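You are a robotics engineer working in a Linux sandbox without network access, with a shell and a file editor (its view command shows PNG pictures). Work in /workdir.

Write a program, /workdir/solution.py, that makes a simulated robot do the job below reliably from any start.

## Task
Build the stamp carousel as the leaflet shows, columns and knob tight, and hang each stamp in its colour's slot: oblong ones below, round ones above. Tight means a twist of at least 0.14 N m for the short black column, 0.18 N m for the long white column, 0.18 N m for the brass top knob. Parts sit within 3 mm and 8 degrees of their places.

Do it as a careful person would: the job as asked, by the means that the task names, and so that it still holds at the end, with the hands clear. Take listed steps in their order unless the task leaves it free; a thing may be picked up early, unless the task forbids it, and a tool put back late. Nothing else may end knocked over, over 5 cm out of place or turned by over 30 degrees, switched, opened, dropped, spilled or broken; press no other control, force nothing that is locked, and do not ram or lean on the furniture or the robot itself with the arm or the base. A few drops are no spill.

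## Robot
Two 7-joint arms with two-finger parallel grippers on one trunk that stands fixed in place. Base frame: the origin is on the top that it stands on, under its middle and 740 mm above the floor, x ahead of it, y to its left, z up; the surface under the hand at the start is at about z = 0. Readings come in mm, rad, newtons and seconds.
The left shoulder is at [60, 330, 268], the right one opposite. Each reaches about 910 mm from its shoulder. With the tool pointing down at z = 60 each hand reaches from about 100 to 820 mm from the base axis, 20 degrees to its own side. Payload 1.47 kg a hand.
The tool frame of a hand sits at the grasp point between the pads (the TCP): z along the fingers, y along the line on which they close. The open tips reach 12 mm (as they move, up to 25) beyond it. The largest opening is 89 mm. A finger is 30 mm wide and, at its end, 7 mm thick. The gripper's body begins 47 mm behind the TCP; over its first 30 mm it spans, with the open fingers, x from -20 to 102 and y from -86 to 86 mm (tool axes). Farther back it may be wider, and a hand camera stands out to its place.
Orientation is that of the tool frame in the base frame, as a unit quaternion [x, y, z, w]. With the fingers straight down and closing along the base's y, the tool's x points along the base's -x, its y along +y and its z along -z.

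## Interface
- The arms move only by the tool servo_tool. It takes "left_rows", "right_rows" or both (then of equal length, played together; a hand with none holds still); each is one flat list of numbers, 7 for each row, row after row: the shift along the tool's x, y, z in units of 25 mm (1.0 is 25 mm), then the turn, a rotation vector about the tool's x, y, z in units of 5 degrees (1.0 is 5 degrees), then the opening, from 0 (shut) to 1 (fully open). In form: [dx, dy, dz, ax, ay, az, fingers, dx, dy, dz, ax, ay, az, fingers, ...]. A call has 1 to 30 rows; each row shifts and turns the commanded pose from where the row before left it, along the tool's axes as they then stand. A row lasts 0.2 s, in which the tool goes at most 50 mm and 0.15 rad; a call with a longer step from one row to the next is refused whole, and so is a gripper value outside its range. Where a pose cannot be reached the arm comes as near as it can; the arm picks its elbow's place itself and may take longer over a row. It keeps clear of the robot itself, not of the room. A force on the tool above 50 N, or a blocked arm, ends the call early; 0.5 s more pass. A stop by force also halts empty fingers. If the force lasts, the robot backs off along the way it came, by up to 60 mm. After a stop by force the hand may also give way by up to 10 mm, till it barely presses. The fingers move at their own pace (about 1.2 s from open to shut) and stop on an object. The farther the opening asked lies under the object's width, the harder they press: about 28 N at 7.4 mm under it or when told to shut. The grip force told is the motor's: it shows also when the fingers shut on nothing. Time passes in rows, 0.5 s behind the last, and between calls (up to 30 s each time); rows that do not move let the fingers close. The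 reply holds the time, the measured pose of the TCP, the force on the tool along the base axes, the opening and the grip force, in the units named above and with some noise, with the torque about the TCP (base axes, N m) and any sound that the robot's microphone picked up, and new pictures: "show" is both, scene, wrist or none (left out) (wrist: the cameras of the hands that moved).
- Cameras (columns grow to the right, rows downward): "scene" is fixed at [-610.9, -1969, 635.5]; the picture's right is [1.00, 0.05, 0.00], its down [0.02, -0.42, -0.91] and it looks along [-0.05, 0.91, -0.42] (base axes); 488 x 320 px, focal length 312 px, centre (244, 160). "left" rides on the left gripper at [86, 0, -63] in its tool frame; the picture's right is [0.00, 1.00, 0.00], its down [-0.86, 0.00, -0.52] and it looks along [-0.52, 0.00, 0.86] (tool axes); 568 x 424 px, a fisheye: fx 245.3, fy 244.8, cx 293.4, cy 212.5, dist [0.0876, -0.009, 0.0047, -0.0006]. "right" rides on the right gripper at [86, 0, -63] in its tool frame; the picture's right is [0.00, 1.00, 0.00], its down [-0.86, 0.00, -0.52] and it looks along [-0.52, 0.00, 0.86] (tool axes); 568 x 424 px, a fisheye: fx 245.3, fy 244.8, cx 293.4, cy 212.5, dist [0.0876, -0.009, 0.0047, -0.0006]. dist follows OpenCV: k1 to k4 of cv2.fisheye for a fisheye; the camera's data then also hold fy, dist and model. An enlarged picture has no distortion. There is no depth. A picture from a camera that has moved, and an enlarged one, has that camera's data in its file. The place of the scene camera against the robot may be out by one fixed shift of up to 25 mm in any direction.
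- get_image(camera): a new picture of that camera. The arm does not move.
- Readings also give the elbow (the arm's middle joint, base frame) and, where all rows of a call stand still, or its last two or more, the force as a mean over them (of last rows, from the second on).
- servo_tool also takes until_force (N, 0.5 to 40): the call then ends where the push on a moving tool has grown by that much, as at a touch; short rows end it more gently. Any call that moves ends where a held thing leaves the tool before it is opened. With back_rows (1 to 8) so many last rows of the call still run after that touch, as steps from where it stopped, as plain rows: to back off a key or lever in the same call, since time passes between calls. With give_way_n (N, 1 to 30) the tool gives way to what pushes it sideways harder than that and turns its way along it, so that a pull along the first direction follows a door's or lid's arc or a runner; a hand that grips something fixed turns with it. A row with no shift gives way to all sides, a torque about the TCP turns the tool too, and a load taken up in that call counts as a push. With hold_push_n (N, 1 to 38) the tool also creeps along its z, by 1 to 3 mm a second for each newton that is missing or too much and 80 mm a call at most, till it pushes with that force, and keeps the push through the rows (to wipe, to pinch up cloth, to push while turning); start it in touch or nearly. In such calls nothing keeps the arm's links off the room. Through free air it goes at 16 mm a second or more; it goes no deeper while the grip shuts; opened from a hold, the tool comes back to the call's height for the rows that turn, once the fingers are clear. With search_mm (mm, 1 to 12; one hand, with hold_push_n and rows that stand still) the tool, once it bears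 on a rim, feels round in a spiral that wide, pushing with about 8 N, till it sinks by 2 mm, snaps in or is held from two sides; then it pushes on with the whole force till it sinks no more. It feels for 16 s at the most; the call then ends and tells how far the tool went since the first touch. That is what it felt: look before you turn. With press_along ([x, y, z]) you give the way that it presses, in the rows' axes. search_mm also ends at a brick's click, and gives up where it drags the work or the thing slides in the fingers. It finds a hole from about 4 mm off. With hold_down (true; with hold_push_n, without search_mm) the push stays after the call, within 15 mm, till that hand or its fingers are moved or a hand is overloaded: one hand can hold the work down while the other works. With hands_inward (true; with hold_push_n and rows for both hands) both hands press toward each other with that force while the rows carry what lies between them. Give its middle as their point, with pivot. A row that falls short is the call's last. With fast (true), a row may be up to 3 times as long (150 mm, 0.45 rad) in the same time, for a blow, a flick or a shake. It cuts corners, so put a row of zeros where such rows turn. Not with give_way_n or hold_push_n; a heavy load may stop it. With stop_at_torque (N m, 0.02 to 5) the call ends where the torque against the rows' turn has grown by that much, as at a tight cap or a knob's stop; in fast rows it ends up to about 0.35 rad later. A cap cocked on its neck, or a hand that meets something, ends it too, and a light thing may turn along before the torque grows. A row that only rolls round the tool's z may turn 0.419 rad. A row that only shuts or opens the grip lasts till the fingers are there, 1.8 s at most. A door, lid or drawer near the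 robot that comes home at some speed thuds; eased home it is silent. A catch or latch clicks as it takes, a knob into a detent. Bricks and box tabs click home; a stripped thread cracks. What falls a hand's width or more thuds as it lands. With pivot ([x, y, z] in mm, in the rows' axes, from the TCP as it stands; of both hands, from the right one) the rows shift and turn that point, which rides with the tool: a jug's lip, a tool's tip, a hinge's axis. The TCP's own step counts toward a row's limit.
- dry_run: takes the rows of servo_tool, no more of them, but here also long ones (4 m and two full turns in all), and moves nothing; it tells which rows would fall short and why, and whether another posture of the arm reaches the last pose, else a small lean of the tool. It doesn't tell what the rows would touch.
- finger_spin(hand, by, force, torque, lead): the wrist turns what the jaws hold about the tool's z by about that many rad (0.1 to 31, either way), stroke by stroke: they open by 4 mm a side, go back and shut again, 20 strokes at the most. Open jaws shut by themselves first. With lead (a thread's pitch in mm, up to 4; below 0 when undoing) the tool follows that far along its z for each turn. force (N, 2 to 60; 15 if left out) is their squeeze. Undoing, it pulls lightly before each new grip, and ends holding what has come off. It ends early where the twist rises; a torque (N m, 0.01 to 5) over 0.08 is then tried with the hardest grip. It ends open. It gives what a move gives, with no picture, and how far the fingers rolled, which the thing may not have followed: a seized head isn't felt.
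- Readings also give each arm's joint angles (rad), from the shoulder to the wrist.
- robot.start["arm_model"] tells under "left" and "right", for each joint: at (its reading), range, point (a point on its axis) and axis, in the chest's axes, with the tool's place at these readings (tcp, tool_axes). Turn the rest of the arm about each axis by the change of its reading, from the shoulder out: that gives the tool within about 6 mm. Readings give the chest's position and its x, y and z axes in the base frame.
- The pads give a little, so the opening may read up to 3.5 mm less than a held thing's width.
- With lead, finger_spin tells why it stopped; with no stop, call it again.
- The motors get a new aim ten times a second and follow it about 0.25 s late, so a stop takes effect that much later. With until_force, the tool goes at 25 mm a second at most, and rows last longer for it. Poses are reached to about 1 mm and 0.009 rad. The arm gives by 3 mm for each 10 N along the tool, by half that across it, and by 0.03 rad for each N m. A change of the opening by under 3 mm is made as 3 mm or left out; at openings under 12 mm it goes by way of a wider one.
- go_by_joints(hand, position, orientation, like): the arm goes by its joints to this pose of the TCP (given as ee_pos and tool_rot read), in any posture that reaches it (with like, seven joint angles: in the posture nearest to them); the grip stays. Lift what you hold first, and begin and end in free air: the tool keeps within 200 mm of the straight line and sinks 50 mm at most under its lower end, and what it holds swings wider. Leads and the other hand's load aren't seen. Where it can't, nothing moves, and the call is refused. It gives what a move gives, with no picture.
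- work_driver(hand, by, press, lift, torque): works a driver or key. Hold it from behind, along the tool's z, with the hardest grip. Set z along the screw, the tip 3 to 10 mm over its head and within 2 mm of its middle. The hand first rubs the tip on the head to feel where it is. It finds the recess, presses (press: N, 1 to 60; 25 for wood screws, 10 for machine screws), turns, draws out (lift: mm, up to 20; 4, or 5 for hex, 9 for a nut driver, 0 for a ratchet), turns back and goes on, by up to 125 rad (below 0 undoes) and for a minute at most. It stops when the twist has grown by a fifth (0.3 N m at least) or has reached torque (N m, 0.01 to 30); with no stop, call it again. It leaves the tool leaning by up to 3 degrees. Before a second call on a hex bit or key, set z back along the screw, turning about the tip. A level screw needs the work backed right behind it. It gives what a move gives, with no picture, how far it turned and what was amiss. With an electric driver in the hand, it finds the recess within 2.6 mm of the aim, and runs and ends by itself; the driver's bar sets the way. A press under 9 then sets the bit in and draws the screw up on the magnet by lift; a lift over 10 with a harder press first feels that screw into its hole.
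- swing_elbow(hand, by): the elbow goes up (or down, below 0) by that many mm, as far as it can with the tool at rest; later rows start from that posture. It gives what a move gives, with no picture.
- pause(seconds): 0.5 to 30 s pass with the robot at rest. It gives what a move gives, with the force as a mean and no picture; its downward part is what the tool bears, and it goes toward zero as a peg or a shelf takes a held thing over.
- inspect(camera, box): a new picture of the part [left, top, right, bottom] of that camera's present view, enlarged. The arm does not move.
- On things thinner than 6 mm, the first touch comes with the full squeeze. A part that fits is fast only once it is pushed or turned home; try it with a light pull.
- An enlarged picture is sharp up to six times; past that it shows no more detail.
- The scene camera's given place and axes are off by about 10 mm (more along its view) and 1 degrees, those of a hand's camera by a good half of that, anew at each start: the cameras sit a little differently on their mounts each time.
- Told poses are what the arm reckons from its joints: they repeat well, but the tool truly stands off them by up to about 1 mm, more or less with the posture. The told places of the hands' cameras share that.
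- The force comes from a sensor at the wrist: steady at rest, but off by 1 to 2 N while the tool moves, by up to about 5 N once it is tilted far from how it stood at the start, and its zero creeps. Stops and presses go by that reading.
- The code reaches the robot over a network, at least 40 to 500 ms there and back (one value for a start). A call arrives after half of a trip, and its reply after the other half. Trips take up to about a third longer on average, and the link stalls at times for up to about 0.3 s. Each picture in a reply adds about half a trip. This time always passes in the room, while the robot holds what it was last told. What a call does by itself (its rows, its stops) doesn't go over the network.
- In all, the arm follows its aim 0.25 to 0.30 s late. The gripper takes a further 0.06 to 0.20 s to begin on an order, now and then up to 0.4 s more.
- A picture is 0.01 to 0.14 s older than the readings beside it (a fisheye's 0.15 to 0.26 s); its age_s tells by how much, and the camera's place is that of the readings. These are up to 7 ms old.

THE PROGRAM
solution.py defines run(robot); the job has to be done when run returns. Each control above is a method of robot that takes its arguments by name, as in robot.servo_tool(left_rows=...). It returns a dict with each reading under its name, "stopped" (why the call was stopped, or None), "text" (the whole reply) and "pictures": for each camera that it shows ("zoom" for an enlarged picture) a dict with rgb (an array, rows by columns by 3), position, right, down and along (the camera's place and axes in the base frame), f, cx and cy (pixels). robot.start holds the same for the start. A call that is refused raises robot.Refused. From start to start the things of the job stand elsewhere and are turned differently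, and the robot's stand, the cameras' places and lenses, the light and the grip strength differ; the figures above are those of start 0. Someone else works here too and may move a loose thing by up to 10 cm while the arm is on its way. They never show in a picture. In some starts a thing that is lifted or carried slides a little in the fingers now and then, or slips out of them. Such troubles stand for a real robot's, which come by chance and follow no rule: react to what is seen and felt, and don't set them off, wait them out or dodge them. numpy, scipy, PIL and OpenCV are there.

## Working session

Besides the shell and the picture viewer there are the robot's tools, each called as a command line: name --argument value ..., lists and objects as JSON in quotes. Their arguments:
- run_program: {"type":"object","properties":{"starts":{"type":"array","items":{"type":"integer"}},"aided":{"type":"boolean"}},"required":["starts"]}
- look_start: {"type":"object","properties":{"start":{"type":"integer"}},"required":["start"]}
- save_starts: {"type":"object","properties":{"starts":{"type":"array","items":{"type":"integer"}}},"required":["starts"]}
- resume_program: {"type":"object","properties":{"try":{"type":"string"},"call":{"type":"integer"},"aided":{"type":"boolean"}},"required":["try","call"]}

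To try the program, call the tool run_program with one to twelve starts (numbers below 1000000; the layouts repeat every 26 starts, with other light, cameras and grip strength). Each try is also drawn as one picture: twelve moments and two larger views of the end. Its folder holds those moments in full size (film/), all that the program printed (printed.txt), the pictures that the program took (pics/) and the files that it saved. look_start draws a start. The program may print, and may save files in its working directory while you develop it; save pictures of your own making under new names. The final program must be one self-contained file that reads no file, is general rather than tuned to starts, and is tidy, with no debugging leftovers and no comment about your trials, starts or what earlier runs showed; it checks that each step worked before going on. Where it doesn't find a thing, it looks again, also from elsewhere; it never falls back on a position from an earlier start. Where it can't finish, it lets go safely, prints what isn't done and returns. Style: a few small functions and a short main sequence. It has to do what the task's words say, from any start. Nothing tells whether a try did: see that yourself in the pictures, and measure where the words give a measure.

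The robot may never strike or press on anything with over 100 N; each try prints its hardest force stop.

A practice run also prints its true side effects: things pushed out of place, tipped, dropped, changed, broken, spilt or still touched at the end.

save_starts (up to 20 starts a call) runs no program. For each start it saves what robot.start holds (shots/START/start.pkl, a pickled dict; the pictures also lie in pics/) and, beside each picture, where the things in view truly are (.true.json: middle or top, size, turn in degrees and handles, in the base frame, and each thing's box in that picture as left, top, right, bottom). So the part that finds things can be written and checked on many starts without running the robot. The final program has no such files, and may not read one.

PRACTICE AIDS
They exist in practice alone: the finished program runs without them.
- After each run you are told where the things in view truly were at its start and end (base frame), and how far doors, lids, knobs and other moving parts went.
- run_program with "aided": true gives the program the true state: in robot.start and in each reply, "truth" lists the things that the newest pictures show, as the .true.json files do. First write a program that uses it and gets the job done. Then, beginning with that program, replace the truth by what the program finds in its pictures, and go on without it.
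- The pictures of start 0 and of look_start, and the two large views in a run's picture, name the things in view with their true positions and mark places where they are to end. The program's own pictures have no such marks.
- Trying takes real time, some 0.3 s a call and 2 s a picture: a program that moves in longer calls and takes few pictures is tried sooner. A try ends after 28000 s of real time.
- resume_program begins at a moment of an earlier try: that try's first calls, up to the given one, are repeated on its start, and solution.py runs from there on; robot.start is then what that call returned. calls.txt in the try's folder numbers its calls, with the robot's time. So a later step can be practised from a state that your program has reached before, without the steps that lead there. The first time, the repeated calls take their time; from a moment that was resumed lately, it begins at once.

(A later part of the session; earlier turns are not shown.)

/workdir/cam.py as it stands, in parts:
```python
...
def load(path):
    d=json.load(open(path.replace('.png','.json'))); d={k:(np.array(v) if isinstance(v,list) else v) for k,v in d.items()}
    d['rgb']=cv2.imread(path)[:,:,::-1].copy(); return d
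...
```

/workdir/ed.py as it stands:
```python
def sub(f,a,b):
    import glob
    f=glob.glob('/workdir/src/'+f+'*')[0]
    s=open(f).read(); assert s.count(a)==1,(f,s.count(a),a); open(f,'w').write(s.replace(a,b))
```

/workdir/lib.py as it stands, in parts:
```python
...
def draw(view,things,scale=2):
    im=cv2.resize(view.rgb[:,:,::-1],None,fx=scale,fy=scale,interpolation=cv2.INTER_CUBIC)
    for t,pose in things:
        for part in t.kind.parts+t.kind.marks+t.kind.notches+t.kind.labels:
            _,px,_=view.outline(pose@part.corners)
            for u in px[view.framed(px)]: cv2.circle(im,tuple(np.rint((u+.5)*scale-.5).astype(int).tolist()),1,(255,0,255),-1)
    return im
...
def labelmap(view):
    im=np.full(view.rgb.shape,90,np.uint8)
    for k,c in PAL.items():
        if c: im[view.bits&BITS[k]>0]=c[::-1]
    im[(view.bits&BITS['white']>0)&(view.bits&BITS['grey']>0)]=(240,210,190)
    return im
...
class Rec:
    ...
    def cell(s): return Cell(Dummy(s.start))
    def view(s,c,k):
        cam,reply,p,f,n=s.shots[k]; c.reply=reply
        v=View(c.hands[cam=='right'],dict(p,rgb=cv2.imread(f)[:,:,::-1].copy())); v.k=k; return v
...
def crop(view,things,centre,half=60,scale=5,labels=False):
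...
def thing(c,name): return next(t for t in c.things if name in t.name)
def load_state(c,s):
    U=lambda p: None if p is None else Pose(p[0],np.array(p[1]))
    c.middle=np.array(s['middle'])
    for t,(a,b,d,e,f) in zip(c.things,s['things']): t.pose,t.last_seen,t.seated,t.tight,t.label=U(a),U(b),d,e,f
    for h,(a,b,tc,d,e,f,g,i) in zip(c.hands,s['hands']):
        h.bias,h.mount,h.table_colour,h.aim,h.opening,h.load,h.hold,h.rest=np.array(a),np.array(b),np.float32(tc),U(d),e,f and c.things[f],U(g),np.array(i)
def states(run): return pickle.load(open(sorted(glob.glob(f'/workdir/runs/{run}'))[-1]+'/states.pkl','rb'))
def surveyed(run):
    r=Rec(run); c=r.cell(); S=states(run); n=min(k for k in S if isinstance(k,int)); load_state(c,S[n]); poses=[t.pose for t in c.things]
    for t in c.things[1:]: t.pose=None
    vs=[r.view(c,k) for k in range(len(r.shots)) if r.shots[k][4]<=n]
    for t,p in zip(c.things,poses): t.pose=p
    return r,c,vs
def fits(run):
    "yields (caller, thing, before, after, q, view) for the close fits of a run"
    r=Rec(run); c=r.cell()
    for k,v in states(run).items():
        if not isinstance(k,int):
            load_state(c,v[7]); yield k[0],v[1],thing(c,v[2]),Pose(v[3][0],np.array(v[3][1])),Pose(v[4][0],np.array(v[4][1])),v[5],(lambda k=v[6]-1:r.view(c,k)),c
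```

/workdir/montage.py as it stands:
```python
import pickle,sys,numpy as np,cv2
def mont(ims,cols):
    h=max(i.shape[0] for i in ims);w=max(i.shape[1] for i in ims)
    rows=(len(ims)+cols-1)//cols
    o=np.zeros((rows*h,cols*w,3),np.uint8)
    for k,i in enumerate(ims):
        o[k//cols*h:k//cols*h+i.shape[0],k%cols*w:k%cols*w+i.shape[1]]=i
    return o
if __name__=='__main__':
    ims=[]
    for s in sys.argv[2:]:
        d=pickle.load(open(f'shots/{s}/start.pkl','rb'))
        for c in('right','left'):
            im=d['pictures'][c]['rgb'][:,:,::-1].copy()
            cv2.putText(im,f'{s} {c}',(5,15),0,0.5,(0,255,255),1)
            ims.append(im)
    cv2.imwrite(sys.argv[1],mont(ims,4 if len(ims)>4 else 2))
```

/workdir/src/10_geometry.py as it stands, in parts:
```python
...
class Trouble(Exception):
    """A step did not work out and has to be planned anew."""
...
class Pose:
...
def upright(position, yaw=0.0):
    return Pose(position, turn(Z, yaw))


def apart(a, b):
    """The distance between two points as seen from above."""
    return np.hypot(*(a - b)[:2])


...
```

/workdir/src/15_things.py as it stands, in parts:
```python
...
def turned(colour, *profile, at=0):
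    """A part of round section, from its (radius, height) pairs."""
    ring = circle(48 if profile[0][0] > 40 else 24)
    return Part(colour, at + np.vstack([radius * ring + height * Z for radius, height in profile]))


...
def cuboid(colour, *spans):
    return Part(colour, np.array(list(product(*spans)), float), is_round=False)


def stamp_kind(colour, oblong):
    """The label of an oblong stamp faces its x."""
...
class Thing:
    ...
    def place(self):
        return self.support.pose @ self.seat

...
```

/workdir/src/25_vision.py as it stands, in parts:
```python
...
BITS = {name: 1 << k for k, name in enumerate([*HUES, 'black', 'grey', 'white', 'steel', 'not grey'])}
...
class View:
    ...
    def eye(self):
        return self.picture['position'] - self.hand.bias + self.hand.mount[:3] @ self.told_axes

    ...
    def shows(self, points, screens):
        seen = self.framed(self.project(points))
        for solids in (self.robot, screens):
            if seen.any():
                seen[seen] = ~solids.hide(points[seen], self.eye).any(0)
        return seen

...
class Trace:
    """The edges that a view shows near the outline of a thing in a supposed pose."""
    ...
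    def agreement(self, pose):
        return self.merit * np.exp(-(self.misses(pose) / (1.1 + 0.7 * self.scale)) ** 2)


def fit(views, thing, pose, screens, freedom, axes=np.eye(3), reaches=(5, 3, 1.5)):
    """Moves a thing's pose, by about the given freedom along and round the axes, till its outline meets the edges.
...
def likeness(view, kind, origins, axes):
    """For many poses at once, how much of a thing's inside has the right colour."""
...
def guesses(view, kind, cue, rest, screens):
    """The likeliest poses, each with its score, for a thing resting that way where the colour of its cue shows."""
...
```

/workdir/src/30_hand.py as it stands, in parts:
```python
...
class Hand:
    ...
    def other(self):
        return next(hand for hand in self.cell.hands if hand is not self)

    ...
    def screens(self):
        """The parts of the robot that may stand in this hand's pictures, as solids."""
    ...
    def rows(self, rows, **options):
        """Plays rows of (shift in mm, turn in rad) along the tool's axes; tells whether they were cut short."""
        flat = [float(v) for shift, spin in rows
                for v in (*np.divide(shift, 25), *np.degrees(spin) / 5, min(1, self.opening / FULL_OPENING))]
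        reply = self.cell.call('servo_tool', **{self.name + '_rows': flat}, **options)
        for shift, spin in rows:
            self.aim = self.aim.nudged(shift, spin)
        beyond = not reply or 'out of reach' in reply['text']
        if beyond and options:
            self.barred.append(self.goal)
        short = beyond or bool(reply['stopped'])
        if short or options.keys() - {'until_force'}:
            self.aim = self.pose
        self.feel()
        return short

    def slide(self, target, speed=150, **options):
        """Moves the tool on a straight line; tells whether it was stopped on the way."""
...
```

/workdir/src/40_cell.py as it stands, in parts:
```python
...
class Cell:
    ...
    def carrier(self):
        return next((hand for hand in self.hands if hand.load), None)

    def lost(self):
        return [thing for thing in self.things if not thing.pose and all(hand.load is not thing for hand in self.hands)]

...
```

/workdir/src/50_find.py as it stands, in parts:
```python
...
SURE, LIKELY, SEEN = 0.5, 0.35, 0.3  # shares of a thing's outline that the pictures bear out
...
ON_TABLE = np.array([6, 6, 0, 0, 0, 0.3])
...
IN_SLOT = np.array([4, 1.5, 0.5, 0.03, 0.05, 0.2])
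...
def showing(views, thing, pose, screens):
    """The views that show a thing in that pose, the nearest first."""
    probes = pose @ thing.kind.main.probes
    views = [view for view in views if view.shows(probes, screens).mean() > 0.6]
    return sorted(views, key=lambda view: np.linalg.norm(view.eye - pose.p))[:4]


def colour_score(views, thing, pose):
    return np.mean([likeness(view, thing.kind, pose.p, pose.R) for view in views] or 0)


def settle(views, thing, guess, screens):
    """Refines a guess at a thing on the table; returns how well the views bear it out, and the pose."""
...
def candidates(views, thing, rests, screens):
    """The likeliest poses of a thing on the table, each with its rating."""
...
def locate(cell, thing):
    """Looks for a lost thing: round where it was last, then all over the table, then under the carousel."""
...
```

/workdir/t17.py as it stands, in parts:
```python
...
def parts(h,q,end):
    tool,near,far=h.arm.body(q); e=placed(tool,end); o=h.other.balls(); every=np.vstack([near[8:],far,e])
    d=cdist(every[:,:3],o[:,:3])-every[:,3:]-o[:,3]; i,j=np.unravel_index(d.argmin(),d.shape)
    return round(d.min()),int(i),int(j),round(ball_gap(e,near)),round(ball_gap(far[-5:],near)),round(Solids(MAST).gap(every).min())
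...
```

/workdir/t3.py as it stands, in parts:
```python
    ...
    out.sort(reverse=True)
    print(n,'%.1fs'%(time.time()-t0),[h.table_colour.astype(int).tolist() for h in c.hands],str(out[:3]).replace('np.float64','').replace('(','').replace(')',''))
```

```bash
cd /workdir; grep -n "yellow oblong" runs/040_start30/log.txt | cut -c1-190 | head -40
```

```text
46:# search yellow oblong stamp [429.3 183.3   0. ] ax[0. 0. 1.] yaw 30 lab 6.5 0.79* 0.43
122:# == take yellow oblong stamp left at [429.3 183.3   0. ] open 40 hold axis [0.0, 0.0, -1.0] d -0
126:# fit check_target yellow oblong stamp q0.85 d[1.7 0.3 0. ] w[0.  0.  1.9] at[430.9 183.7   0. ]
130:# fit check_target yellow oblong stamp q0.72 d[0.3 0.3 0. ] w[ 0.   0.  -0.2] at[431.3 184.    0. ]
134:# == set_down yellow oblong stamp left
137:# fit check_hold yellow oblong stamp q0.72 d[0.1 0.4 1. ] w[-0.5  0.1  0.9] at[165.3 -38.2  84.4]
138:# fit check_hold yellow oblong stamp q0.75 d[0.7 0.7 0.4] w[-1.1 -0.4  0.4] at[164.5 -38.6  85. ]
162:# search yellow oblong stamp LOST 
173:# search yellow oblong stamp LOST 0.30 0.11
198:# search yellow oblong stamp LOST 0.31 0.22 0.11
211:# search yellow oblong stamp LOST 0.35 0.07
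255:# search yellow oblong stamp LOST 0.27 0.22 0.10
379:# == take yellow oblong stamp right at [166.2 -38.4   0. ] open 40 hold axis [0.0, 0.0, -1.0] d 0
385:# fit check_target yellow oblong stamp q0.26 d[-0.2 -1.7  0. ] w[-0.   0.   8.8] at[166.  -40.1   0. ]
386:# search yellow oblong stamp LOST 0.27 0.11
387:# !! Trying again: the yellow oblong stamp is not where it was.
391:# == locate yellow oblong stamp
400:# search yellow oblong stamp LOST 0.23 0.21 0.21
407:# search yellow oblong stamp LOST 0.23 0.21 0.21
421:# search yellow oblong stamp LOST 0.23 0.21 0.21
432:# search yellow oblong stamp LOST 0.25 0.24
433:# !! Trying again: the yellow oblong stamp is nowhere to be seen.
437:# == locate yellow oblong stamp
446:# search yellow oblong stamp LOST 0.23 0.22
455:# search yellow oblong stamp LOST 0.23 0.22
469:# search yellow oblong stamp LOST 0.23 0.22
480:# search yellow oblong stamp LOST 0.24 0.22
481:# !! Trying again: the yellow oblong stamp is nowhere to be seen.
485:# == locate yellow oblong stamp
494:# search yellow oblong stamp LOST 0.31 0.23 0.05
501:# search yellow oblong stamp LOST 0.31 0.23 0.05
515:# search yellow oblong stamp LOST 0.31 0.23 0.05
526:# search yellow oblong stamp LOST 0.33 0.05
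527:# !! Trying again: the yellow oblong stamp is nowhere to be seen.
```

```bash
cd /workdir && sed -n 122,165p runs/040_start30/log.txt | grep -v "get_image\|STATE" | sed 's/ T\[[^]]*\]//; s/servo_tool //; s/until_force/uf/; s/stopped in.*/STOP/; s/{position[^}]*}//; s/: /:/g' | cut -c1-170; python3 - <<'E'
import pickle
r=[x for x in pickle.load(open('runs/040_start30/rec.pkl','rb')) if not isinstance(x[2],str)]
last=None
for n,x in enumerate(r):
    for t in x[2].get('truth') or []:
        if t['name'].startswith('yellow ob'):
            v=(t['centre'],t['yaw'],t['tilt'])
            if v!=last: print(n,x[2]['t'],v); last=v
E
```

```text
# == take yellow oblong stamp left at [429.3 183.3   0. ] open 40 hold axis [0.0, 0.0, -1.0] d -0
112 303.9 L {n:1,d:[0.0,0.0,0.0],o:40} p[316.0,111.7,229.5] F[0.1,0.1,0.3] w40.1
113 306.4 go_by_joints L  p[429.4,183.6,110.2] F[-0.2,0.1,0.2] w40.1 dq0.02 j[0.4,-0.05,-0.02,2.48,-0.0,0.72,0.91]
# fit check_target yellow oblong stamp q0.85 d[1.7 0.3 0. ] w[0.  0.  1.9] at[430.9 183.7   0. ]
116 308.8 L {n:1,d:[1.6,0.5,0.0],o:40,w:[0.0,0.0,-2.0]} p[431.2,183.9,109.8] F[-0.1,-0.1,0.0] w40.1
117 311.1 L {uf:3,n:2,d:[0.0,0.0,41.0],o:40} p[430.8,184.0,69.2] F[-0.2,0.2,0.2] w40.1
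# fit check_target yellow oblong stamp q0.72 d[0.3 0.3 0. ] w[ 0.   0.  -0.2] at[431.3 184.    0. ]
120 314.1 L {n:1,d:[0.0,0.0,0.0],o:0} p[430.8,184.0,69.2] F[-0.1,0.0,0.3] w22.1
121 315.6 L {n:4,d:[0.0,0.0,-85.0],o:0} p[430.4,183.9,153.5] F[-0.3,0.1,0.0] w22.1
# == set_down yellow oblong stamp left
122 319.9 go_by_joints L  p[165.3,-37.7,154.6] F[-0.2,-0.2,0.2] w22.1 dq0.05 j[1.24,-0.19,0.05,2.47,0.01,0.86,-0.01]
# fit check_hold yellow oblong stamp q0.72 d[0.1 0.4 1. ] w[-0.5  0.1  0.9] at[165.3 -38.2  84.4]
# fit check_hold yellow oblong stamp q0.75 d[0.7 0.7 0.4] w[-1.1 -0.4  0.4] at[164.5 -38.6  85. ]
125 324.6 L {uf:3,n:3,d:[-0.1,-0.0,63.0],o:0} p[165.9,-37.9,90.7] F[-0.1,0.3,-0.2] w22.1
126 326.3 L {uf:3,n:15,d:[-0.1,-0.0,28.0],o:0} p[166.0,-38.7,85.8] F[-0.2,0.2,-0.2] w22.1 STOP
127 327.6 L {n:1,d:[0.0,0.0,0.0],o:36} p[165.9,-38.6,85.8] F[-0.2,0.1,0.0] w35.7
128 328.9 L {n:3,d:[0.0,-0.0,-85.0],o:36} p[165.9,-38.2,170.6] F[0.3,-0.2,0.0] w35.7
# == take blue round stamp left at [444.2  68.1   0. ] open 40 hold axis [0.0, 0.0, -1.0] d -35
129 329.8 L {n:1,d:[0.0,0.0,0.0],o:40} p[166.0,-38.2,170.4] F[0.0,0.2,0.2] w39.4
130 332.3 go_by_joints L  p[443.3,67.4,109.8] F[-0.3,0.5,0.1] w39.4 dq0.01 j[0.59,0.15,0.01,2.23,-0.01,0.76,0.01]
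# fit check_target blue round stamp q0.90 d[1.1 0.2 0. ] w[ 0.   0.  11.5] at[445.4  68.3   0. ]
133 335.8 L {n:3,d:[0.8,-0.8,0.0],o:40,w:[0.0,0.0,-11.0]} p[445.0,68.5,109.6] F[0.1,-0.3,0.5] w39.4
134 338.2 L {uf:3,n:2,d:[0.0,-0.0,41.0],o:40} p[445.4,68.6,69.0] F[-0.2,0.3,0.1] w39.4
# fit check_target blue round stamp q0.80 d[0.3 0.2 0. ] w[  0.    0.  -12.3] at[445.6  68.5   0. ]
137 341.1 L {n:1,d:[0.0,0.0,0.0],o:0} p[445.3,68.2,69.1] F[-0.2,-0.2,0.5] w22.1
138 342.6 L {n:4,d:[0.0,0.0,-85.0],o:0} p[445.1,68.7,154.5] F[0.0,0.0,-0.2] w22.1
# == set_down blue round stamp left
139 347.1 go_by_joints L  p[291.7,-88.4,154.2] F[0.1,0.1,-0.1] w22.1 dq0.05 j[1.02,0.12,0.05,2.13,-0.01,0.9,0.01]
# fit check_hold blue round stamp q0.76 d[-1.   0.2  1.9] w[-0.  -0.7 -0. ] at[291.  -87.1  83.2]
# fit check_hold blue round stamp q0.75 d[-1.6  0.2  2.2] w[-0.1 -0.1 -0. ] at[290.9 -87.2  82.9]
# search long white column [270.4 -71.3  12.6] ax[-0.9  0.3  0. ] yaw 0 lab 0.0 0.70* 0.38 0.29 0.19 0.16
# search yellow oblong stamp LOST 
142 352.7 L {uf:3,n:3,d:[0.0,0.0,63.0],o:0} p[291.0,-88.2,91.9] F[-0.1,0.1,-0.1] w22.1
143 356.2 L {uf:3,n:15,d:[0.0,0.0,28.0],o:0} p[291.0,-88.5,69.4] F[-0.2,0.3,0.7] w22.1 STOP
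144 357.5 L {n:1,d:[0.0,0.0,0.0],o:36} p[291.0,-88.5,69.4] F[-0.1,0.2,0.3] w36.7
0 0.0 ([432.0, 184.0, 33.0], 121.0, 0)
120 314.1 ([432.0, 184.0, 33.0], 121.0, 1)
121 315.6 ([432.0, 184.0, 117.0], 121.0, 1)
122 319.9 ([166.0, -39.0, 118.0], 15.0, 1)
125 324.6 ([166.0, -39.0, 54.0], 15.0, 1)
126 326.3 ([166.0, -40.0, 49.0], 15.0, 1)
127 327.6 ([161.0, -39.0, 47.0], 24.0, 9)
128 328.9 ([140.0, 2.0, 11.0], 31.0, 89)
```

```bash
cd /workdir && grep -n "column" runs/040_start30/log.txt | cut -c1-150 | head -12; grep -n "pic" runs/040_start30/log.txt | awk '$1~/:(124|141)$/'; python3 - <<'E'
from lib import *
r=Rec('040_start30'); k=[i for i,s in enumerate(r.shots) if s[4] in(124,141)]
cv2.imwrite('v/a.png',np.hstack([cv2.resize(cv2.imread(r.shots[i][3]),None,fx=1.3,fy=1.3) for i in k]))
E
```

```text
41:# search short black column [338.6 215.8  12.6] ax[0.4 0.9 0. ] yaw 0 lab 0.0 0.68* 0.68 0.68 0.41 0.41 0.37 0.34 0.27 0.26 0.25
43:# search long white column LOST 0.33 0.28 0.26 0.26 0.26 0.26 0.26 0.26 0.26 0.25 0.25 0.25 0.25 0.24 0.23 0.22 0.22 0.22
61:# == take short black column left at [338.6 215.8  12.6] open 43 hold axis [-1.0, 0.0, 0.0] d -90
66:# fit check_target short black column q0.91 d[-0.3  0.5  0. ] w[ 0.   0.  -0.9] at[337.9 216.5  12.6]
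70:# fit check_target short black column q0.66 d[1.  0.7 0. ] w[ 0.   0.  -0.4] at[338.7 217.3  12.6]
74:# == hand_over short black column left
77:# fit check_hold short black column q0.69 d[ 1.4 -0.4 -1.7] w[-0.   2.7  1.1] at[330.6 -97.2 151.6]
78:# fit check_hold short black column q0.78 d[-0.8 -1.   0.6] w[0.1 0.  0.4] at[ 329.6 -101.4  150.6]
88:# == seat short black column right
91:# fit check_hold short black column q0.70 d[-0.9  0.   0.2] w[ 0.2 -0.5 -1.1] at[315.1 110.8  73.8]
92:# fit check_hold short black column q0.70 d[-1.4  0.1  0.6] w[ 0.4  0.2 -1. ] at[315.  110.7  73.4]
104:# == check_seat short black column
136:124  get_image L  pic30
158:141  get_image L  pic33
```

View /workdir/v/a.png

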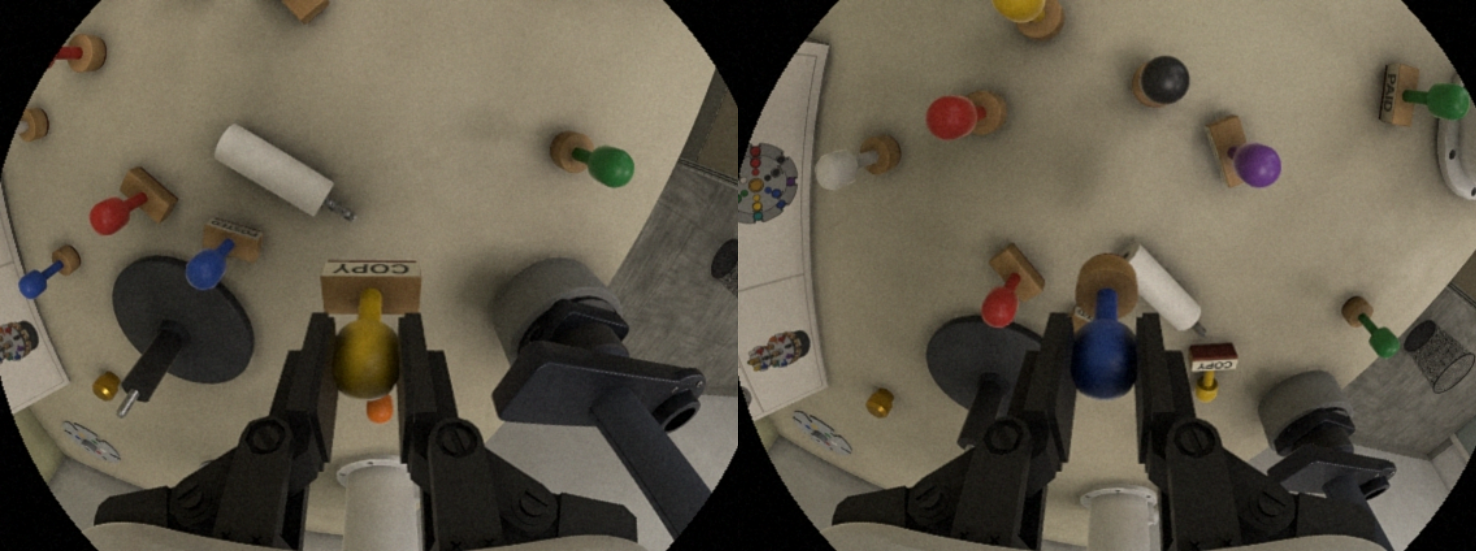

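```bash
cd /workdir && sed -n 80,140p lib.py; cat t21.py | head -30
```

```text
    if mid is None:
        for k in range(5):
            q,p=base_in(c,r.view(c,k))
            if q>.4: break
        mid=p.p[:2]
    c.middle=np.array([*mid,0.]); c.base.pose=Pose(c.middle)
    vs=[r.view(c,k) for k in range(len(r.shots))]
    ps=[calibrate(c,h,[v for v in vs if v.hand is h]) for h in c.hands]
    c.base.pose=ps[0]; c.hands[1].bias=ps[1].p-ps[0].p
    return r,c,vs
def thing(c,name): return next(t for t in c.things if name in t.name)
def load_state(c,s):
    U=lambda p: None if p is None else Pose(p[0],np.array(p[1]))
    c.middle=np.array(s['middle'])
    for t,(a,b,d,e,f) in zip(c.things,s['things']): t.pose,t.last_seen,t.seated,t.tight,t.label=U(a),U(b),d,e,f
    for h,(a,b,tc,d,e,f,g,i) in zip(c.hands,s['hands']):
        h.bias,h.mount,h.table_colour,h.aim,h.opening,h.load,h.hold,h.rest=np.array(a),np.array(b),np.float32(tc),U(d),e,f and c.things[f],U(g),np.array(i)
def states(run): return pickle.load(open(sorted(glob.glob(f'/workdir/runs/{run}'))[-1]+'/states.pkl','rb'))
def surveyed(run):
    r=Rec(run); c=r.cell(); S=states(run); n=min(k for k in S if isinstance(k,int)); load_state(c,S[n]); poses=[t.pose for t in c.things]
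    for t in c.things[1:]: t.pose=None
    vs=[r.view(c,k) for k in range(len(r.shots)) if r.shots[k][4]<=n]
    for t,p in zip(c.things,poses): t.pose=p
    return r,c,vs
def fits(run):
    "yields (caller, thing, before, after, q, view) for the close fits of a run"
    r=Rec(run); c=r.cell()
    for k,v in states(run).items():
        if not isinstance(k,int):
            load_state(c,v[7]); yield k[0],v[1],thing(c,v[2]),Pose(v[3][0],np.array(v[3][1])),Pose(v[4][0],np.array(v[4][1])),v[5],(lambda k=v[6]-1:r.view(c,k)),c
# t21.py RUN call[:caller] ... : overlay of the fits made right after these calls;  env H (half size), C (columns)
from lib import *
import sys
ims=[]; H=int(os.environ.get('H',70)); C=int(os.environ.get('C',4)); S=max(1,round(1500/C/2/H))
want=[a.split(':') for a in sys.argv[2:]]
for n,caller,t,a,b,q,view,c in fits(sys.argv[1]):
    if any(w[0] in(str(n),'') and all(x in caller+t.name for x in w[1:]) for w in want):
        v=view()
        im=crop(v,[(t,b)] if not os.environ.get('N') else [],b@[0,0,t.kind.height/2],H,S).copy(); cv2.putText(im,f'{n} {caller[-8:]} {q:.2f}',(5,20),0,.6,(0,255,0),2); ims.append(im)
while len(ims)%C: ims.append(ims[0]*0)
cv2.imwrite('v/a.png',np.vstack([np.hstack(ims[k:k+C]) for k in range(0,len(ims),C)]))
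```

```bash
cd /workdir && cat > t52.py <<'E'
from lib import *
r,c,vs=surveyed('040_start30'); t=thing(c,'long'); t.pose=None
S=states('040_start30'); k=min(k for k in S if isinstance(k,int) and k>141); P=S[k]['things'][3][0]; P=Pose(P[0],np.array(P[1]))
sc=c.screens(); sh=showing(vs,t,P,sc); print(P.p,[(v.k,round(np.linalg.norm(v.eye-P.p))) for v in sh],settle(vs,t,P,sc)[0],colour_score(sh,t,P))
for v in vs:
    g=[(round(s,2),p.p.round().tolist()) for s,p in guesses(v,t.kind,t.kind.main,t.kind.rests[0],sc)]
    print(v.k,bool(v.shows(P@t.kind.main.probes,sc).mean()>.6),round(float(likeness(v,t.kind,P.p,P.R)),2),g)
cv2.imwrite('v/a.png',np.vstack([np.hstack([crop(v,[],P@[0,0,45],60,3,True) for v in sh[k:k+2]]) for k in (0,2)]))
E
python3 t52.py | sed 's/np.float64//g'
```

```text
[270.4 -71.3  12.6] [(17, 244), (10, 332), (12, 354), (11, 357)] 0.6291548185407748 0.8790064102564101
0 True 0.92 [((0.95), [270.0, -69.0, 13.0]), ((0.83), [515.0, 38.0, 13.0]), ((0.83), [515.0, -2.0, 13.0])]
1 False 0.5 [((0.77), [312.0, 578.0, 13.0]), ((0.76), [268.0, 342.0, 13.0]), ((0.75), [195.0, 568.0, 13.0])]
2 False 0.5 [((0.9), [586.0, 676.0, 13.0]), ((0.89), [479.0, 676.0, 13.0]), ((0.89), [239.0, 676.0, 13.0])]
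3 False 0.5 [((0.9), [452.0, 675.0, 13.0]), ((0.89), [669.0, 666.0, 13.0]), ((0.83), [423.0, 649.0, 13.0])]
4 True 0.98 [((1.0), [-20.0, -134.0, 13.0]), ((0.95), [274.0, -68.0, 13.0]), ((0.94), [16.0, -177.0, 13.0])]
5 True 0.84 [((0.92), [263.0, -86.0, 13.0]), ((0.85), [264.0, -341.0, 13.0]), ((0.79), [240.0, -289.0, 13.0])]
6 False 0.49 [((0.77), [195.0, 568.0, 13.0]), ((0.77), [276.0, 578.0, 13.0]), ((0.76), [243.0, 579.0, 13.0])]
7 False 0.51 []
8 False 0.66 [((0.88), [64.0, 637.0, 13.0]), ((0.88), [66.0, 649.0, 13.0]), ((0.87), [38.0, 626.0, 13.0])]
9 False 0.63 [((0.89), [65.0, -33.0, 13.0]), ((0.87), [54.0, 81.0, 13.0]), ((0.84), [32.0, -56.0, 13.0])]
10 True 0.84 [((1.0), [163.0, -382.0, 13.0]), ((0.92), [267.0, -86.0, 13.0]), ((0.88), [-11.0, -145.0, 13.0])]
11 True 0.79 [((0.91), [-11.0, -250.0, 13.0]), ((0.82), [182.0, -59.0, 13.0]), ((0.81), [9.0, -225.0, 13.0])]
12 True 1.0 [((0.96), [272.0, -65.0, 13.0]), ((0.81), [170.0, -56.0, 13.0]), ((0.77), [292.0, -90.0, 13.0])]
13 True 0.89 [((0.9), [269.0, -66.0, 13.0]), ((0.85), [-12.0, -434.0, 13.0]), ((0.81), [174.0, -20.0, 13.0])]
14 False 0.5 []
15 False 0.76 [((1.0), [-13.0, -151.0, 13.0]), ((1.0), [-8.0, -260.0, 13.0]), ((0.98), [37.0, -186.0, 13.0])]
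16 False 0.51 [((0.97), [282.0, -186.0, 13.0]), ((0.91), [256.0, -204.0, 13.0]), ((0.88), [293.0, -154.0, 13.0])]
17 True 0.89 [((0.87), [272.0, -66.0, 13.0]), ((0.79), [297.0, -72.0, 13.0]), ((0.79), [167.0, 531.0, 13.0])]
```

View /workdir/v/a.png

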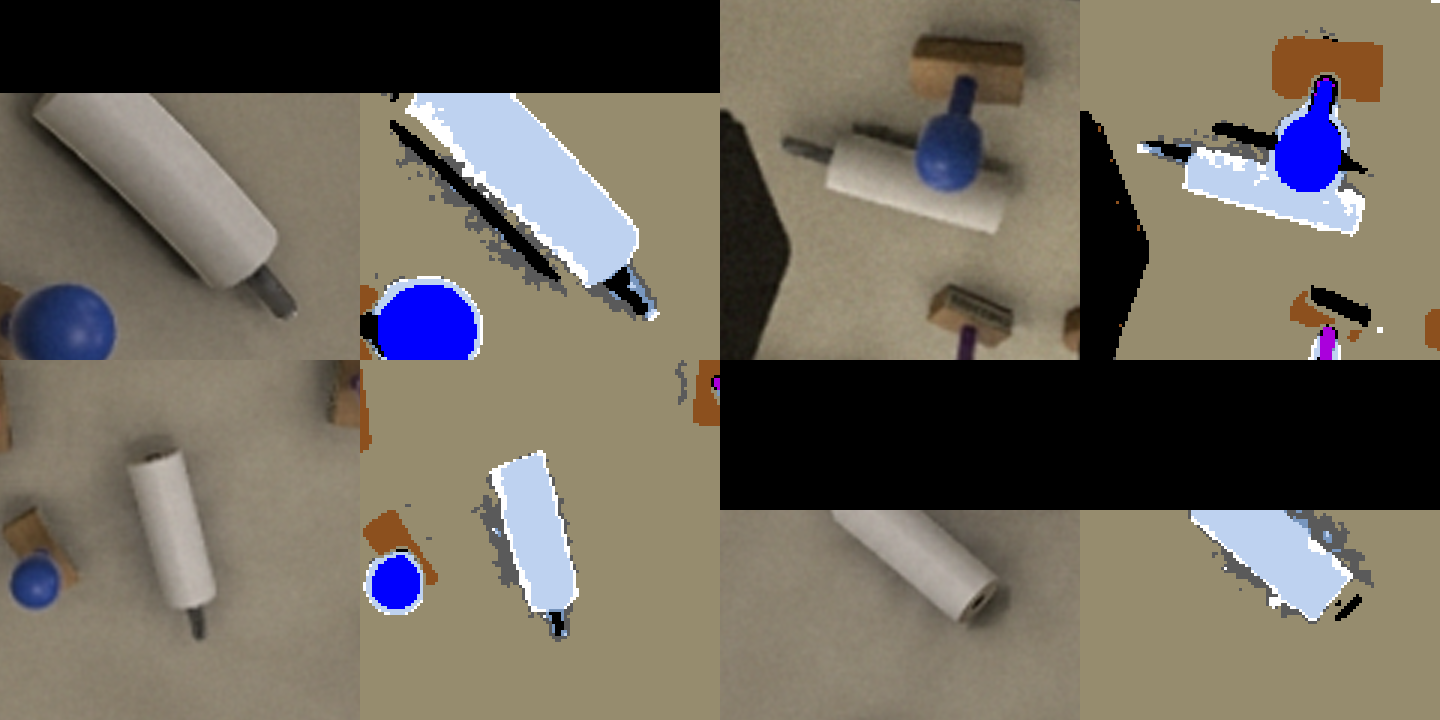

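```bash
cd /workdir && cat >> t52.py <<'E'
cv2.imwrite('v/a.png',cv2.resize(np.vstack([np.hstack([v.rgb[:,:,::-1] for v in (vs[2],vs[4],vs[15],vs[16])]),np.hstack([labelmap(v) for v in (vs[2],vs[4],vs[15],vs[16])])]),None,fx=.7,fy=.7,interpolation=cv2.INTER_AREA))
seeds = sorted([(np.linalg.norm(view.eye - pose.p) / 2000 - score, pose) for view in vs for score, pose in guesses(view, t.kind, t.kind.main, t.kind.rests[0], sc)], key=lambda seed: seed[0])
d=[]
for _, pose in seeds:
    if not any(apart(other.p, pose.p) < 12 and other.axis @ pose.axis > 0.9 for other in d): d.append(pose)
for s,p,n in sorted([(colour_score(showing(vs,t,p,sc),t,p),p,len(showing(vs,t,p,sc))) for p in d[:40]],key=lambda a:-a[0])[:12]: print('%.2f'%s,p.p,n,'%.2f'%settle(vs,t,p,sc)[0])
E
python3 t52.py | tail -12
```

```text
0.90 [  -7.9 -260.2   12.6] 4 0.33
0.85 [272.4 -65.5  12.6] 4 0.63
0.81 [267.3 -86.3  12.6] 4 0.56
0.80 [167.3 530.8  12.6] 4 0.24
0.78 [586.5 676.   12.6] 4 0.25
0.75 [479.3 676.3  12.6] 4 0.25
0.75 [238.8 676.4  12.6] 4 0.26
0.75 [515.4  37.7  12.6] 4 0.24
0.74 [312.5 578.   12.6] 4 0.13
0.74 [   9.5 -224.7   12.6] 4 0.12
0.73 [ -13.5 -151.4   12.6] 4 0.13
0.73 [268.5 342.3  12.6] 4 0.15
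```

View /workdir/v/a.png

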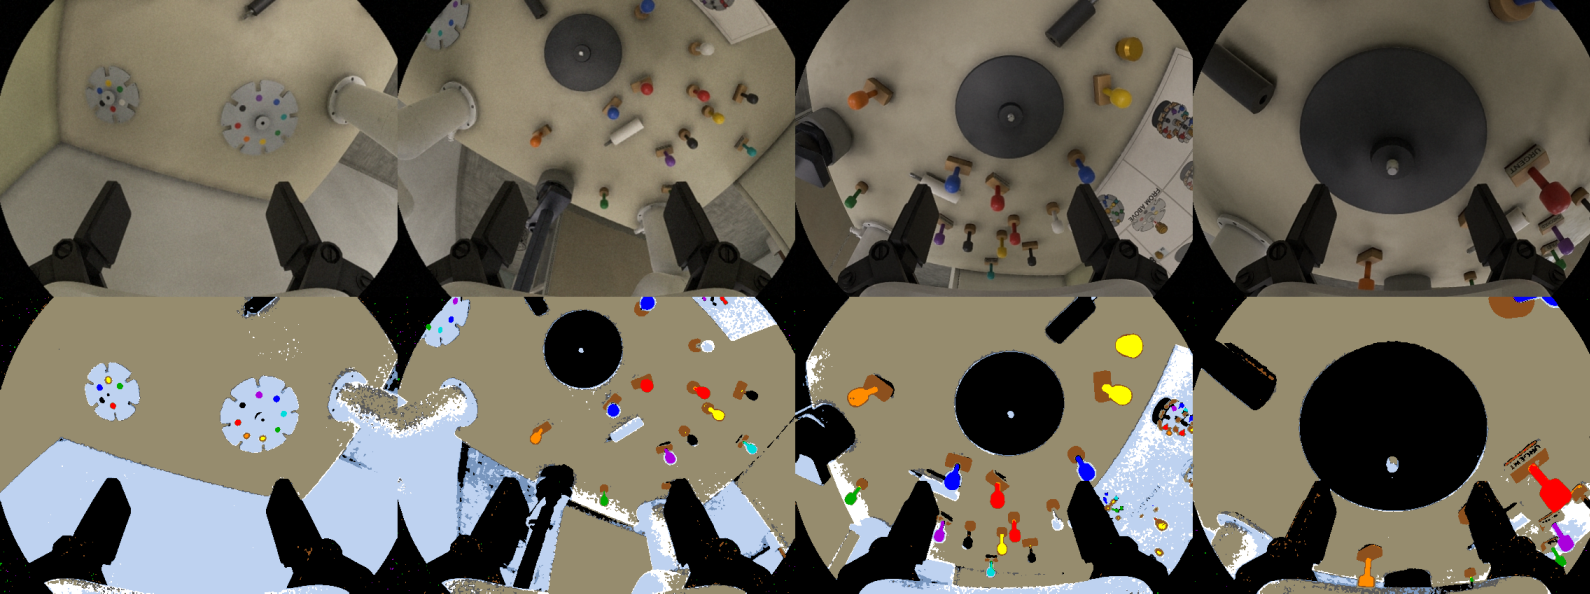

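```bash
cd /workdir && cat > t53.py <<'E'
from lib import *
r=Rec('040_start30'); c=r.cell(); S=states('040_start30'); k=min(k for k in S if isinstance(k,int) and k>319); load_state(c,S[k]); t=thing(c,'yellow ob')
vs=[r.view(c,i) for i,s in enumerate(r.shots) if 319<s[4]<=374]; sc=c.screens()
best=[]
for a in (121,-59):
    P=upright([140,1,0],np.radians(a))@(t.kind.rests[1]-33*X); q,P=settle(vs,t,P,sc); sh=showing(vs,t,P,sc)
    print(a,P.p,q,colour_score(sh,t,P),[(v.k,round(np.linalg.norm(v.eye-P.p)),round(float(likeness(v,t.kind,P.p,P.R)),2)) for v in sh]); best.append((q,P))
P=max(best,key=lambda b:b[0])[1]; sh=showing(vs,t,P,sc)
for v in sh:
    tr=Trace(v,t,P,sc,1.5); a=tr.agreement(P); print([(int(k),int((tr.part==k).sum()),round(a[tr.part==k].mean(),2)) for k in np.unique(tr.part)])
cv2.imwrite('v/a.png',np.vstack([np.hstack([crop(v,[(t,P)],P@[0,0,33],45,4,True) for v in sh[k:k+2]]) for k in (0,2)]))
E
python3 t53.py | sed 's/np.float64//g'
```

```text
121 [154.3 -25.7  10. ] 0.3338009915026262 0.6055253623188407 [(77, 224, 0.57), (63, 230, 0.67), (62, 234, 0.57), (64, 238, 0.62)]
-59 [121.6  28.3  10. ] 0.06794735725498256 0.28306159420289856 [(63, 220, 0.28), (77, 230, 0.22), (62, 245, 0.33), (64, 252, 0.31)]
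[(0, 31, (0.39)), (1, 15, (0.79)), (2, 19, (0.79)), (3, 32, (0.69))]
[(0, 30, (0.57)), (1, 13, (0.88)), (2, 23, (0.79)), (3, 31, (0.71))]
[(0, 30, (0.41)), (1, 14, (0.78)), (2, 18, (0.87)), (3, 29, (0.72))]
[(0, 29, (0.42)), (1, 14, (0.72)), (2, 18, (0.88)), (3, 27, (0.65))]
```

View /workdir/v/a.png

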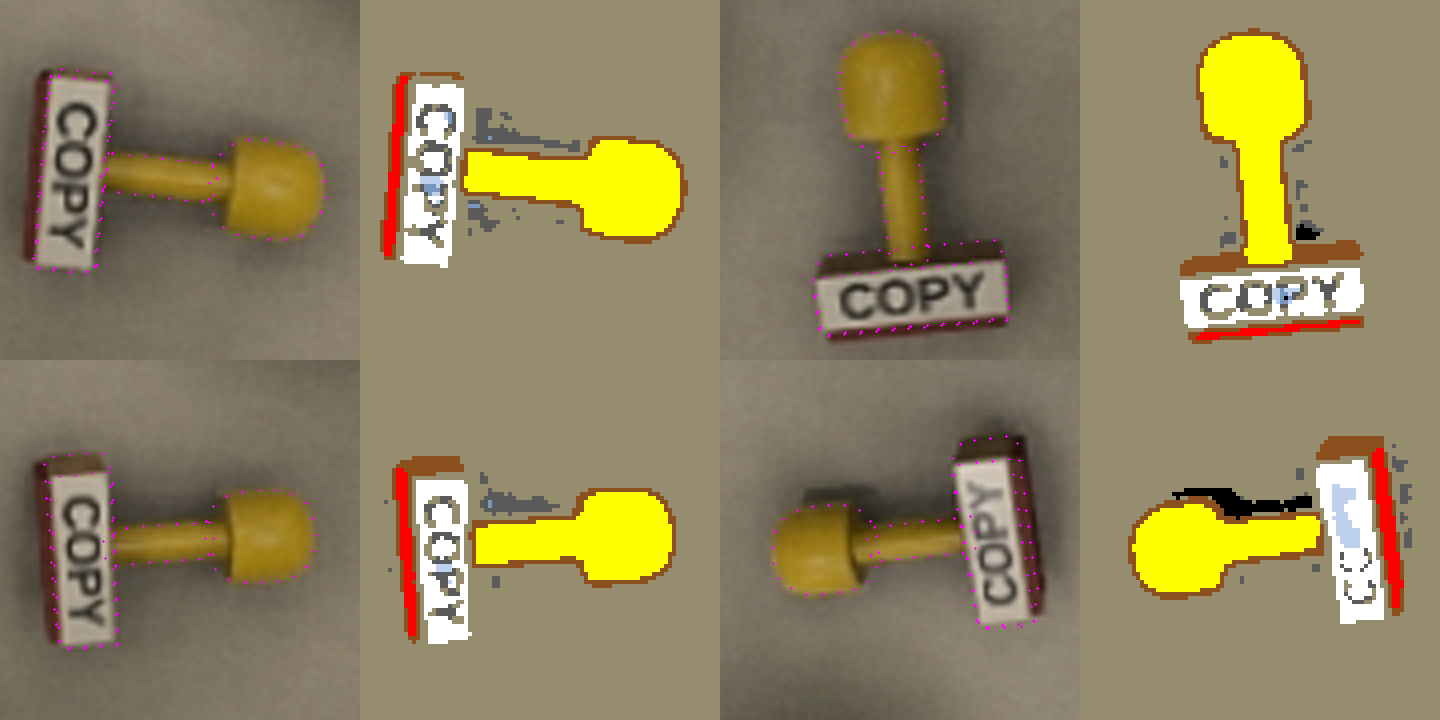

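```bash
cd /workdir && cat > t54.py <<'E'
from lib import *
import lib
BITS['block']=BITS['wood']|BITS['white']
def kind(colour,oblong,prof,blk):
    k=stamp_kind(colour,oblong); parts=list(k.parts); parts[2]=turned(colour,*prof); parts[1]=turned(colour,(4.3,15),(4.3,prof[0][1]))
    if oblong: parts[0].colour=blk
    k.parts=parts; k.main=parts[2]; return k
old=[(5,40),(8.5,42),(10.3,45),(11,50),(11,56),(10,60),(7.5,63.3),(3.5,65)]
n1=[(9.8,43),(10.6,44),(11,49),(11,56),(10,60.3),(7.5,63.3),(3.5,65)]
n2=[(10.5,43),(11,46),(11,56),(10,60.3),(7.5,63.3),(3.5,65)]
n3=[(9,43),(10.2,45),(11,50),(11,56),(10,60.3),(7.5,63.3),(3.5,65)]
V=[(old,'wood'),(old,'block'),(n1,'block'),(n2,'block'),(n3,'block')]; Q={}
for run in('040_start28','040_start41'):
  for n,caller,t,a,b,q,view,c in fits(run):
    if 'stamp' in t.name and q>.4 and caller in('check_target','find_on_carousel'):
        v=view(); o=[]
        for prof,blk in V:
            t.kind=kind(t.name.split()[0],'oblong' in t.name,prof,blk); p,qq=fit([v],t,b,c.screens(t),ON_TABLE if caller=='check_target' else IN_SLOT,t.place.R if caller!='check_target' else np.eye(3))
            tr=Trace(v,t,p,c.screens(t),1.5); o+=[qq,tr.agreement(p)[tr.part==2].mean()]
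        Q.setdefault((caller,'oblong' in t.name),[]).append(o)
np.set_printoptions(precision=3)
for k,v in Q.items(): print(k,len(v),np.nanmean(v,0).reshape(-1,2).T)
E
python3 t54.py
```

```text
('check_target', True) 36 [[0.841 0.834 0.827 0.811 0.835]
 [0.857 0.856 0.844 0.816 0.855]]
('check_target', False) 31 [[0.837 0.837 0.845 0.833 0.83 ]
 [0.821 0.821 0.817 0.799 0.808]]
('find_on_carousel', True) 16 [[0.817 0.821 0.799 0.812 0.826]
 [0.79  0.79  0.758 0.765 0.8  ]]
('find_on_carousel', False) 13 [[0.803 0.803 0.78  0.783 0.797]
 [0.801 0.801 0.759 0.778 0.792]]
```

```bash
cd /workdir && python3 - <<'E'
from ed import sub
sub('25',"BITS['paper'] = BITS['table'] | BITS['white']\n","BITS['paper'], BITS['wood or paper'] = BITS['table'] | BITS['white'], BITS['wood'] | BITS['white']\n")
sub('15',"block = cuboid('wood', ","block = cuboid('wood or paper', ")
sub('15',"""        self.seated, self.tight = support is None, not twist
""","""        self.seated, self.tight = support is None, not twist
        self.sought = False  # whether it has been looked for in vain
""")
sub('50','''def candidates(views, thing, rests, screens):
    """The likeliest poses of a thing on the table, each with its rating."""
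    seeds = sorted([(np.linalg.norm(view.eye - pose.p) / 2000 - score, pose)
                    for rest, view, cue in product(rests, views, [thing.kind.main, *thing.kind.marks[:1]])
''','''def candidates(views, thing, rest, screens):
    """The likeliest poses of a thing that rests that way, each with its rating."""
    seeds = sorted([(np.linalg.norm(view.eye - pose.p) / 2000 - score, pose)
                    for view, cue in product(views, [thing.kind.main, *thing.kind.marks[:1]])
''')
sub('50','''    scores = [colour_score(showing(views, thing, pose, screens), thing, pose) for pose in distinct[:40]]
    finds = [settle(views, thing, distinct[k], screens) for k in np.argsort(scores)[::-1][:5] if scores[k] > 0.55]
    return finds''','''    scores, finds = [colour_score(showing(views, thing, pose, screens), thing, pose) for pose in distinct[:60]], []
    for k in np.argsort(scores)[::-1][:12]:
        if scores[k] > 0.55 and (len(finds) < 4 or max(rating for rating, _ in finds) < SURE):
            finds.append(settle(views, thing, distinct[k], screens))
    return finds''')
sub('50','''        finds += [(rating, thing, pose) for thing in cell.lost() for rating, pose
                  in candidates(views, thing, thing.kind.rests[:None if thorough else 1], screens)]
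''','''        finds += [(rating, thing, pose) for thing in cell.lost() for rest in thing.kind.rests[:None if thorough else 1]
                  for rating, pose in candidates(views, thing, rest, screens)]
''')
sub('50','*candidates(views, part, [Pose(part.pose.p * Z)], screens)]','*candidates(views, part, Pose(part.pose.p * Z), screens)]')
sub('50','''            return
    raise Trouble(f'the {thing.name} is nowhere to be seen')''','''            return
    thing.sought = True
    raise Trouble(f'the {thing.name} is nowhere to be seen')''')
sub('80','''    hand = cell.carrier()
''','''    hand, lost = cell.carrier(), [other for other in cell.lost() if other is thing or not other.sought]
''')
sub('80','''    elif not hand and not thing.pose:
        locate(cell, thing)''','''    elif not hand and lost:
        locate(cell, lost[0])''')
sub('70','''    if hand.slide(tool + 22 * Z, until_force=3):
        raise Trouble(f'something is in the way of the {thing.name}')
    hand.slide(tool - 6 * Z, speed=10, until_force=3)
''','''    if not hand.slide(tool + 22 * Z, until_force=3):
        hand.slide(tool - 6 * Z, speed=10, until_force=3)
    if (hand.pose @ hand.hold).p[2] > rest.p[2] + 9 + 2 * hand.misfits:
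        hand.misfits += 1
        raise Trouble(f'something is in the way of the {thing.name}')
''')
E
grep -v "get_image\|STATE" runs/040_start40/log.txt | sed 's/ T\[[^]]*\]//; s/servo_tool //; s/until_force/uf/; s/stopped in.*/STOP/; s/{position[^}]*}//; s/: /:/g' | grep "search.*\(col\|disc\|knob\)\|==\|!!" | cut -c1-170 | head -12;  python3 - <<'E'
from lib import *
r,c,vs=surveyed('040_start40'); t=c.things[1]; sh=showing(vs,t,t.pose,c.screens(t)); print(c.middle)
cv2.imwrite('v/a.png',np.hstack([cv2.resize(draw(v,[(t,t.pose)]),None,fx=.7,fy=.7,interpolation=cv2.INTER_AREA) for v in sh[:2]]))
E
```

```text
# search short black column [572.8 214.7  12.6] ax[-0.9  0.5  0. ] yaw 0 lab 0.0 0.72* 0.67 0.57 0.56 0.42 0.39 0.29 0.24 0.21
# search large disc [223.  393.9   0. ] ax[0. 0. 1.] yaw 91 lab 0.0 0.60* 0.07
# search long white column [ 482.2 -112.4   12.6] ax[0.5 0.8 0. ] yaw 0 lab 0.0 0.58* 0.58 0.42 0.40 0.39 0.38 0.33 0.33 0.31 0.31 0.30 0.27 0.27 0.18 0.13 0.13 0.10
# search small disc [576.4 378.1   0. ] ax[0. 0. 1.] yaw 146 lab 0.0 0.64* 0.18 0.15 0.14 0.11
# search brass knob [399.3 217.4   0. ] ax[0. 0. 1.] yaw -2 lab 0.0 0.79* 0.52 0.51 0.50 0.44 0.38 0.38 0.35
# == take small disc left at [576.4 378.1   0. ] open 49 hold axis [0.0, 0.0, -1.0] d -141
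# == set_down small disc left
# !! Trying again:no hand gets at the short black column.
# == back_off 
# !! Trying again:no hand gets at the short black column.
# == back_off 
# !! Trying again:no hand gets at the short black column.
[317.7  11.1   0. ]
```

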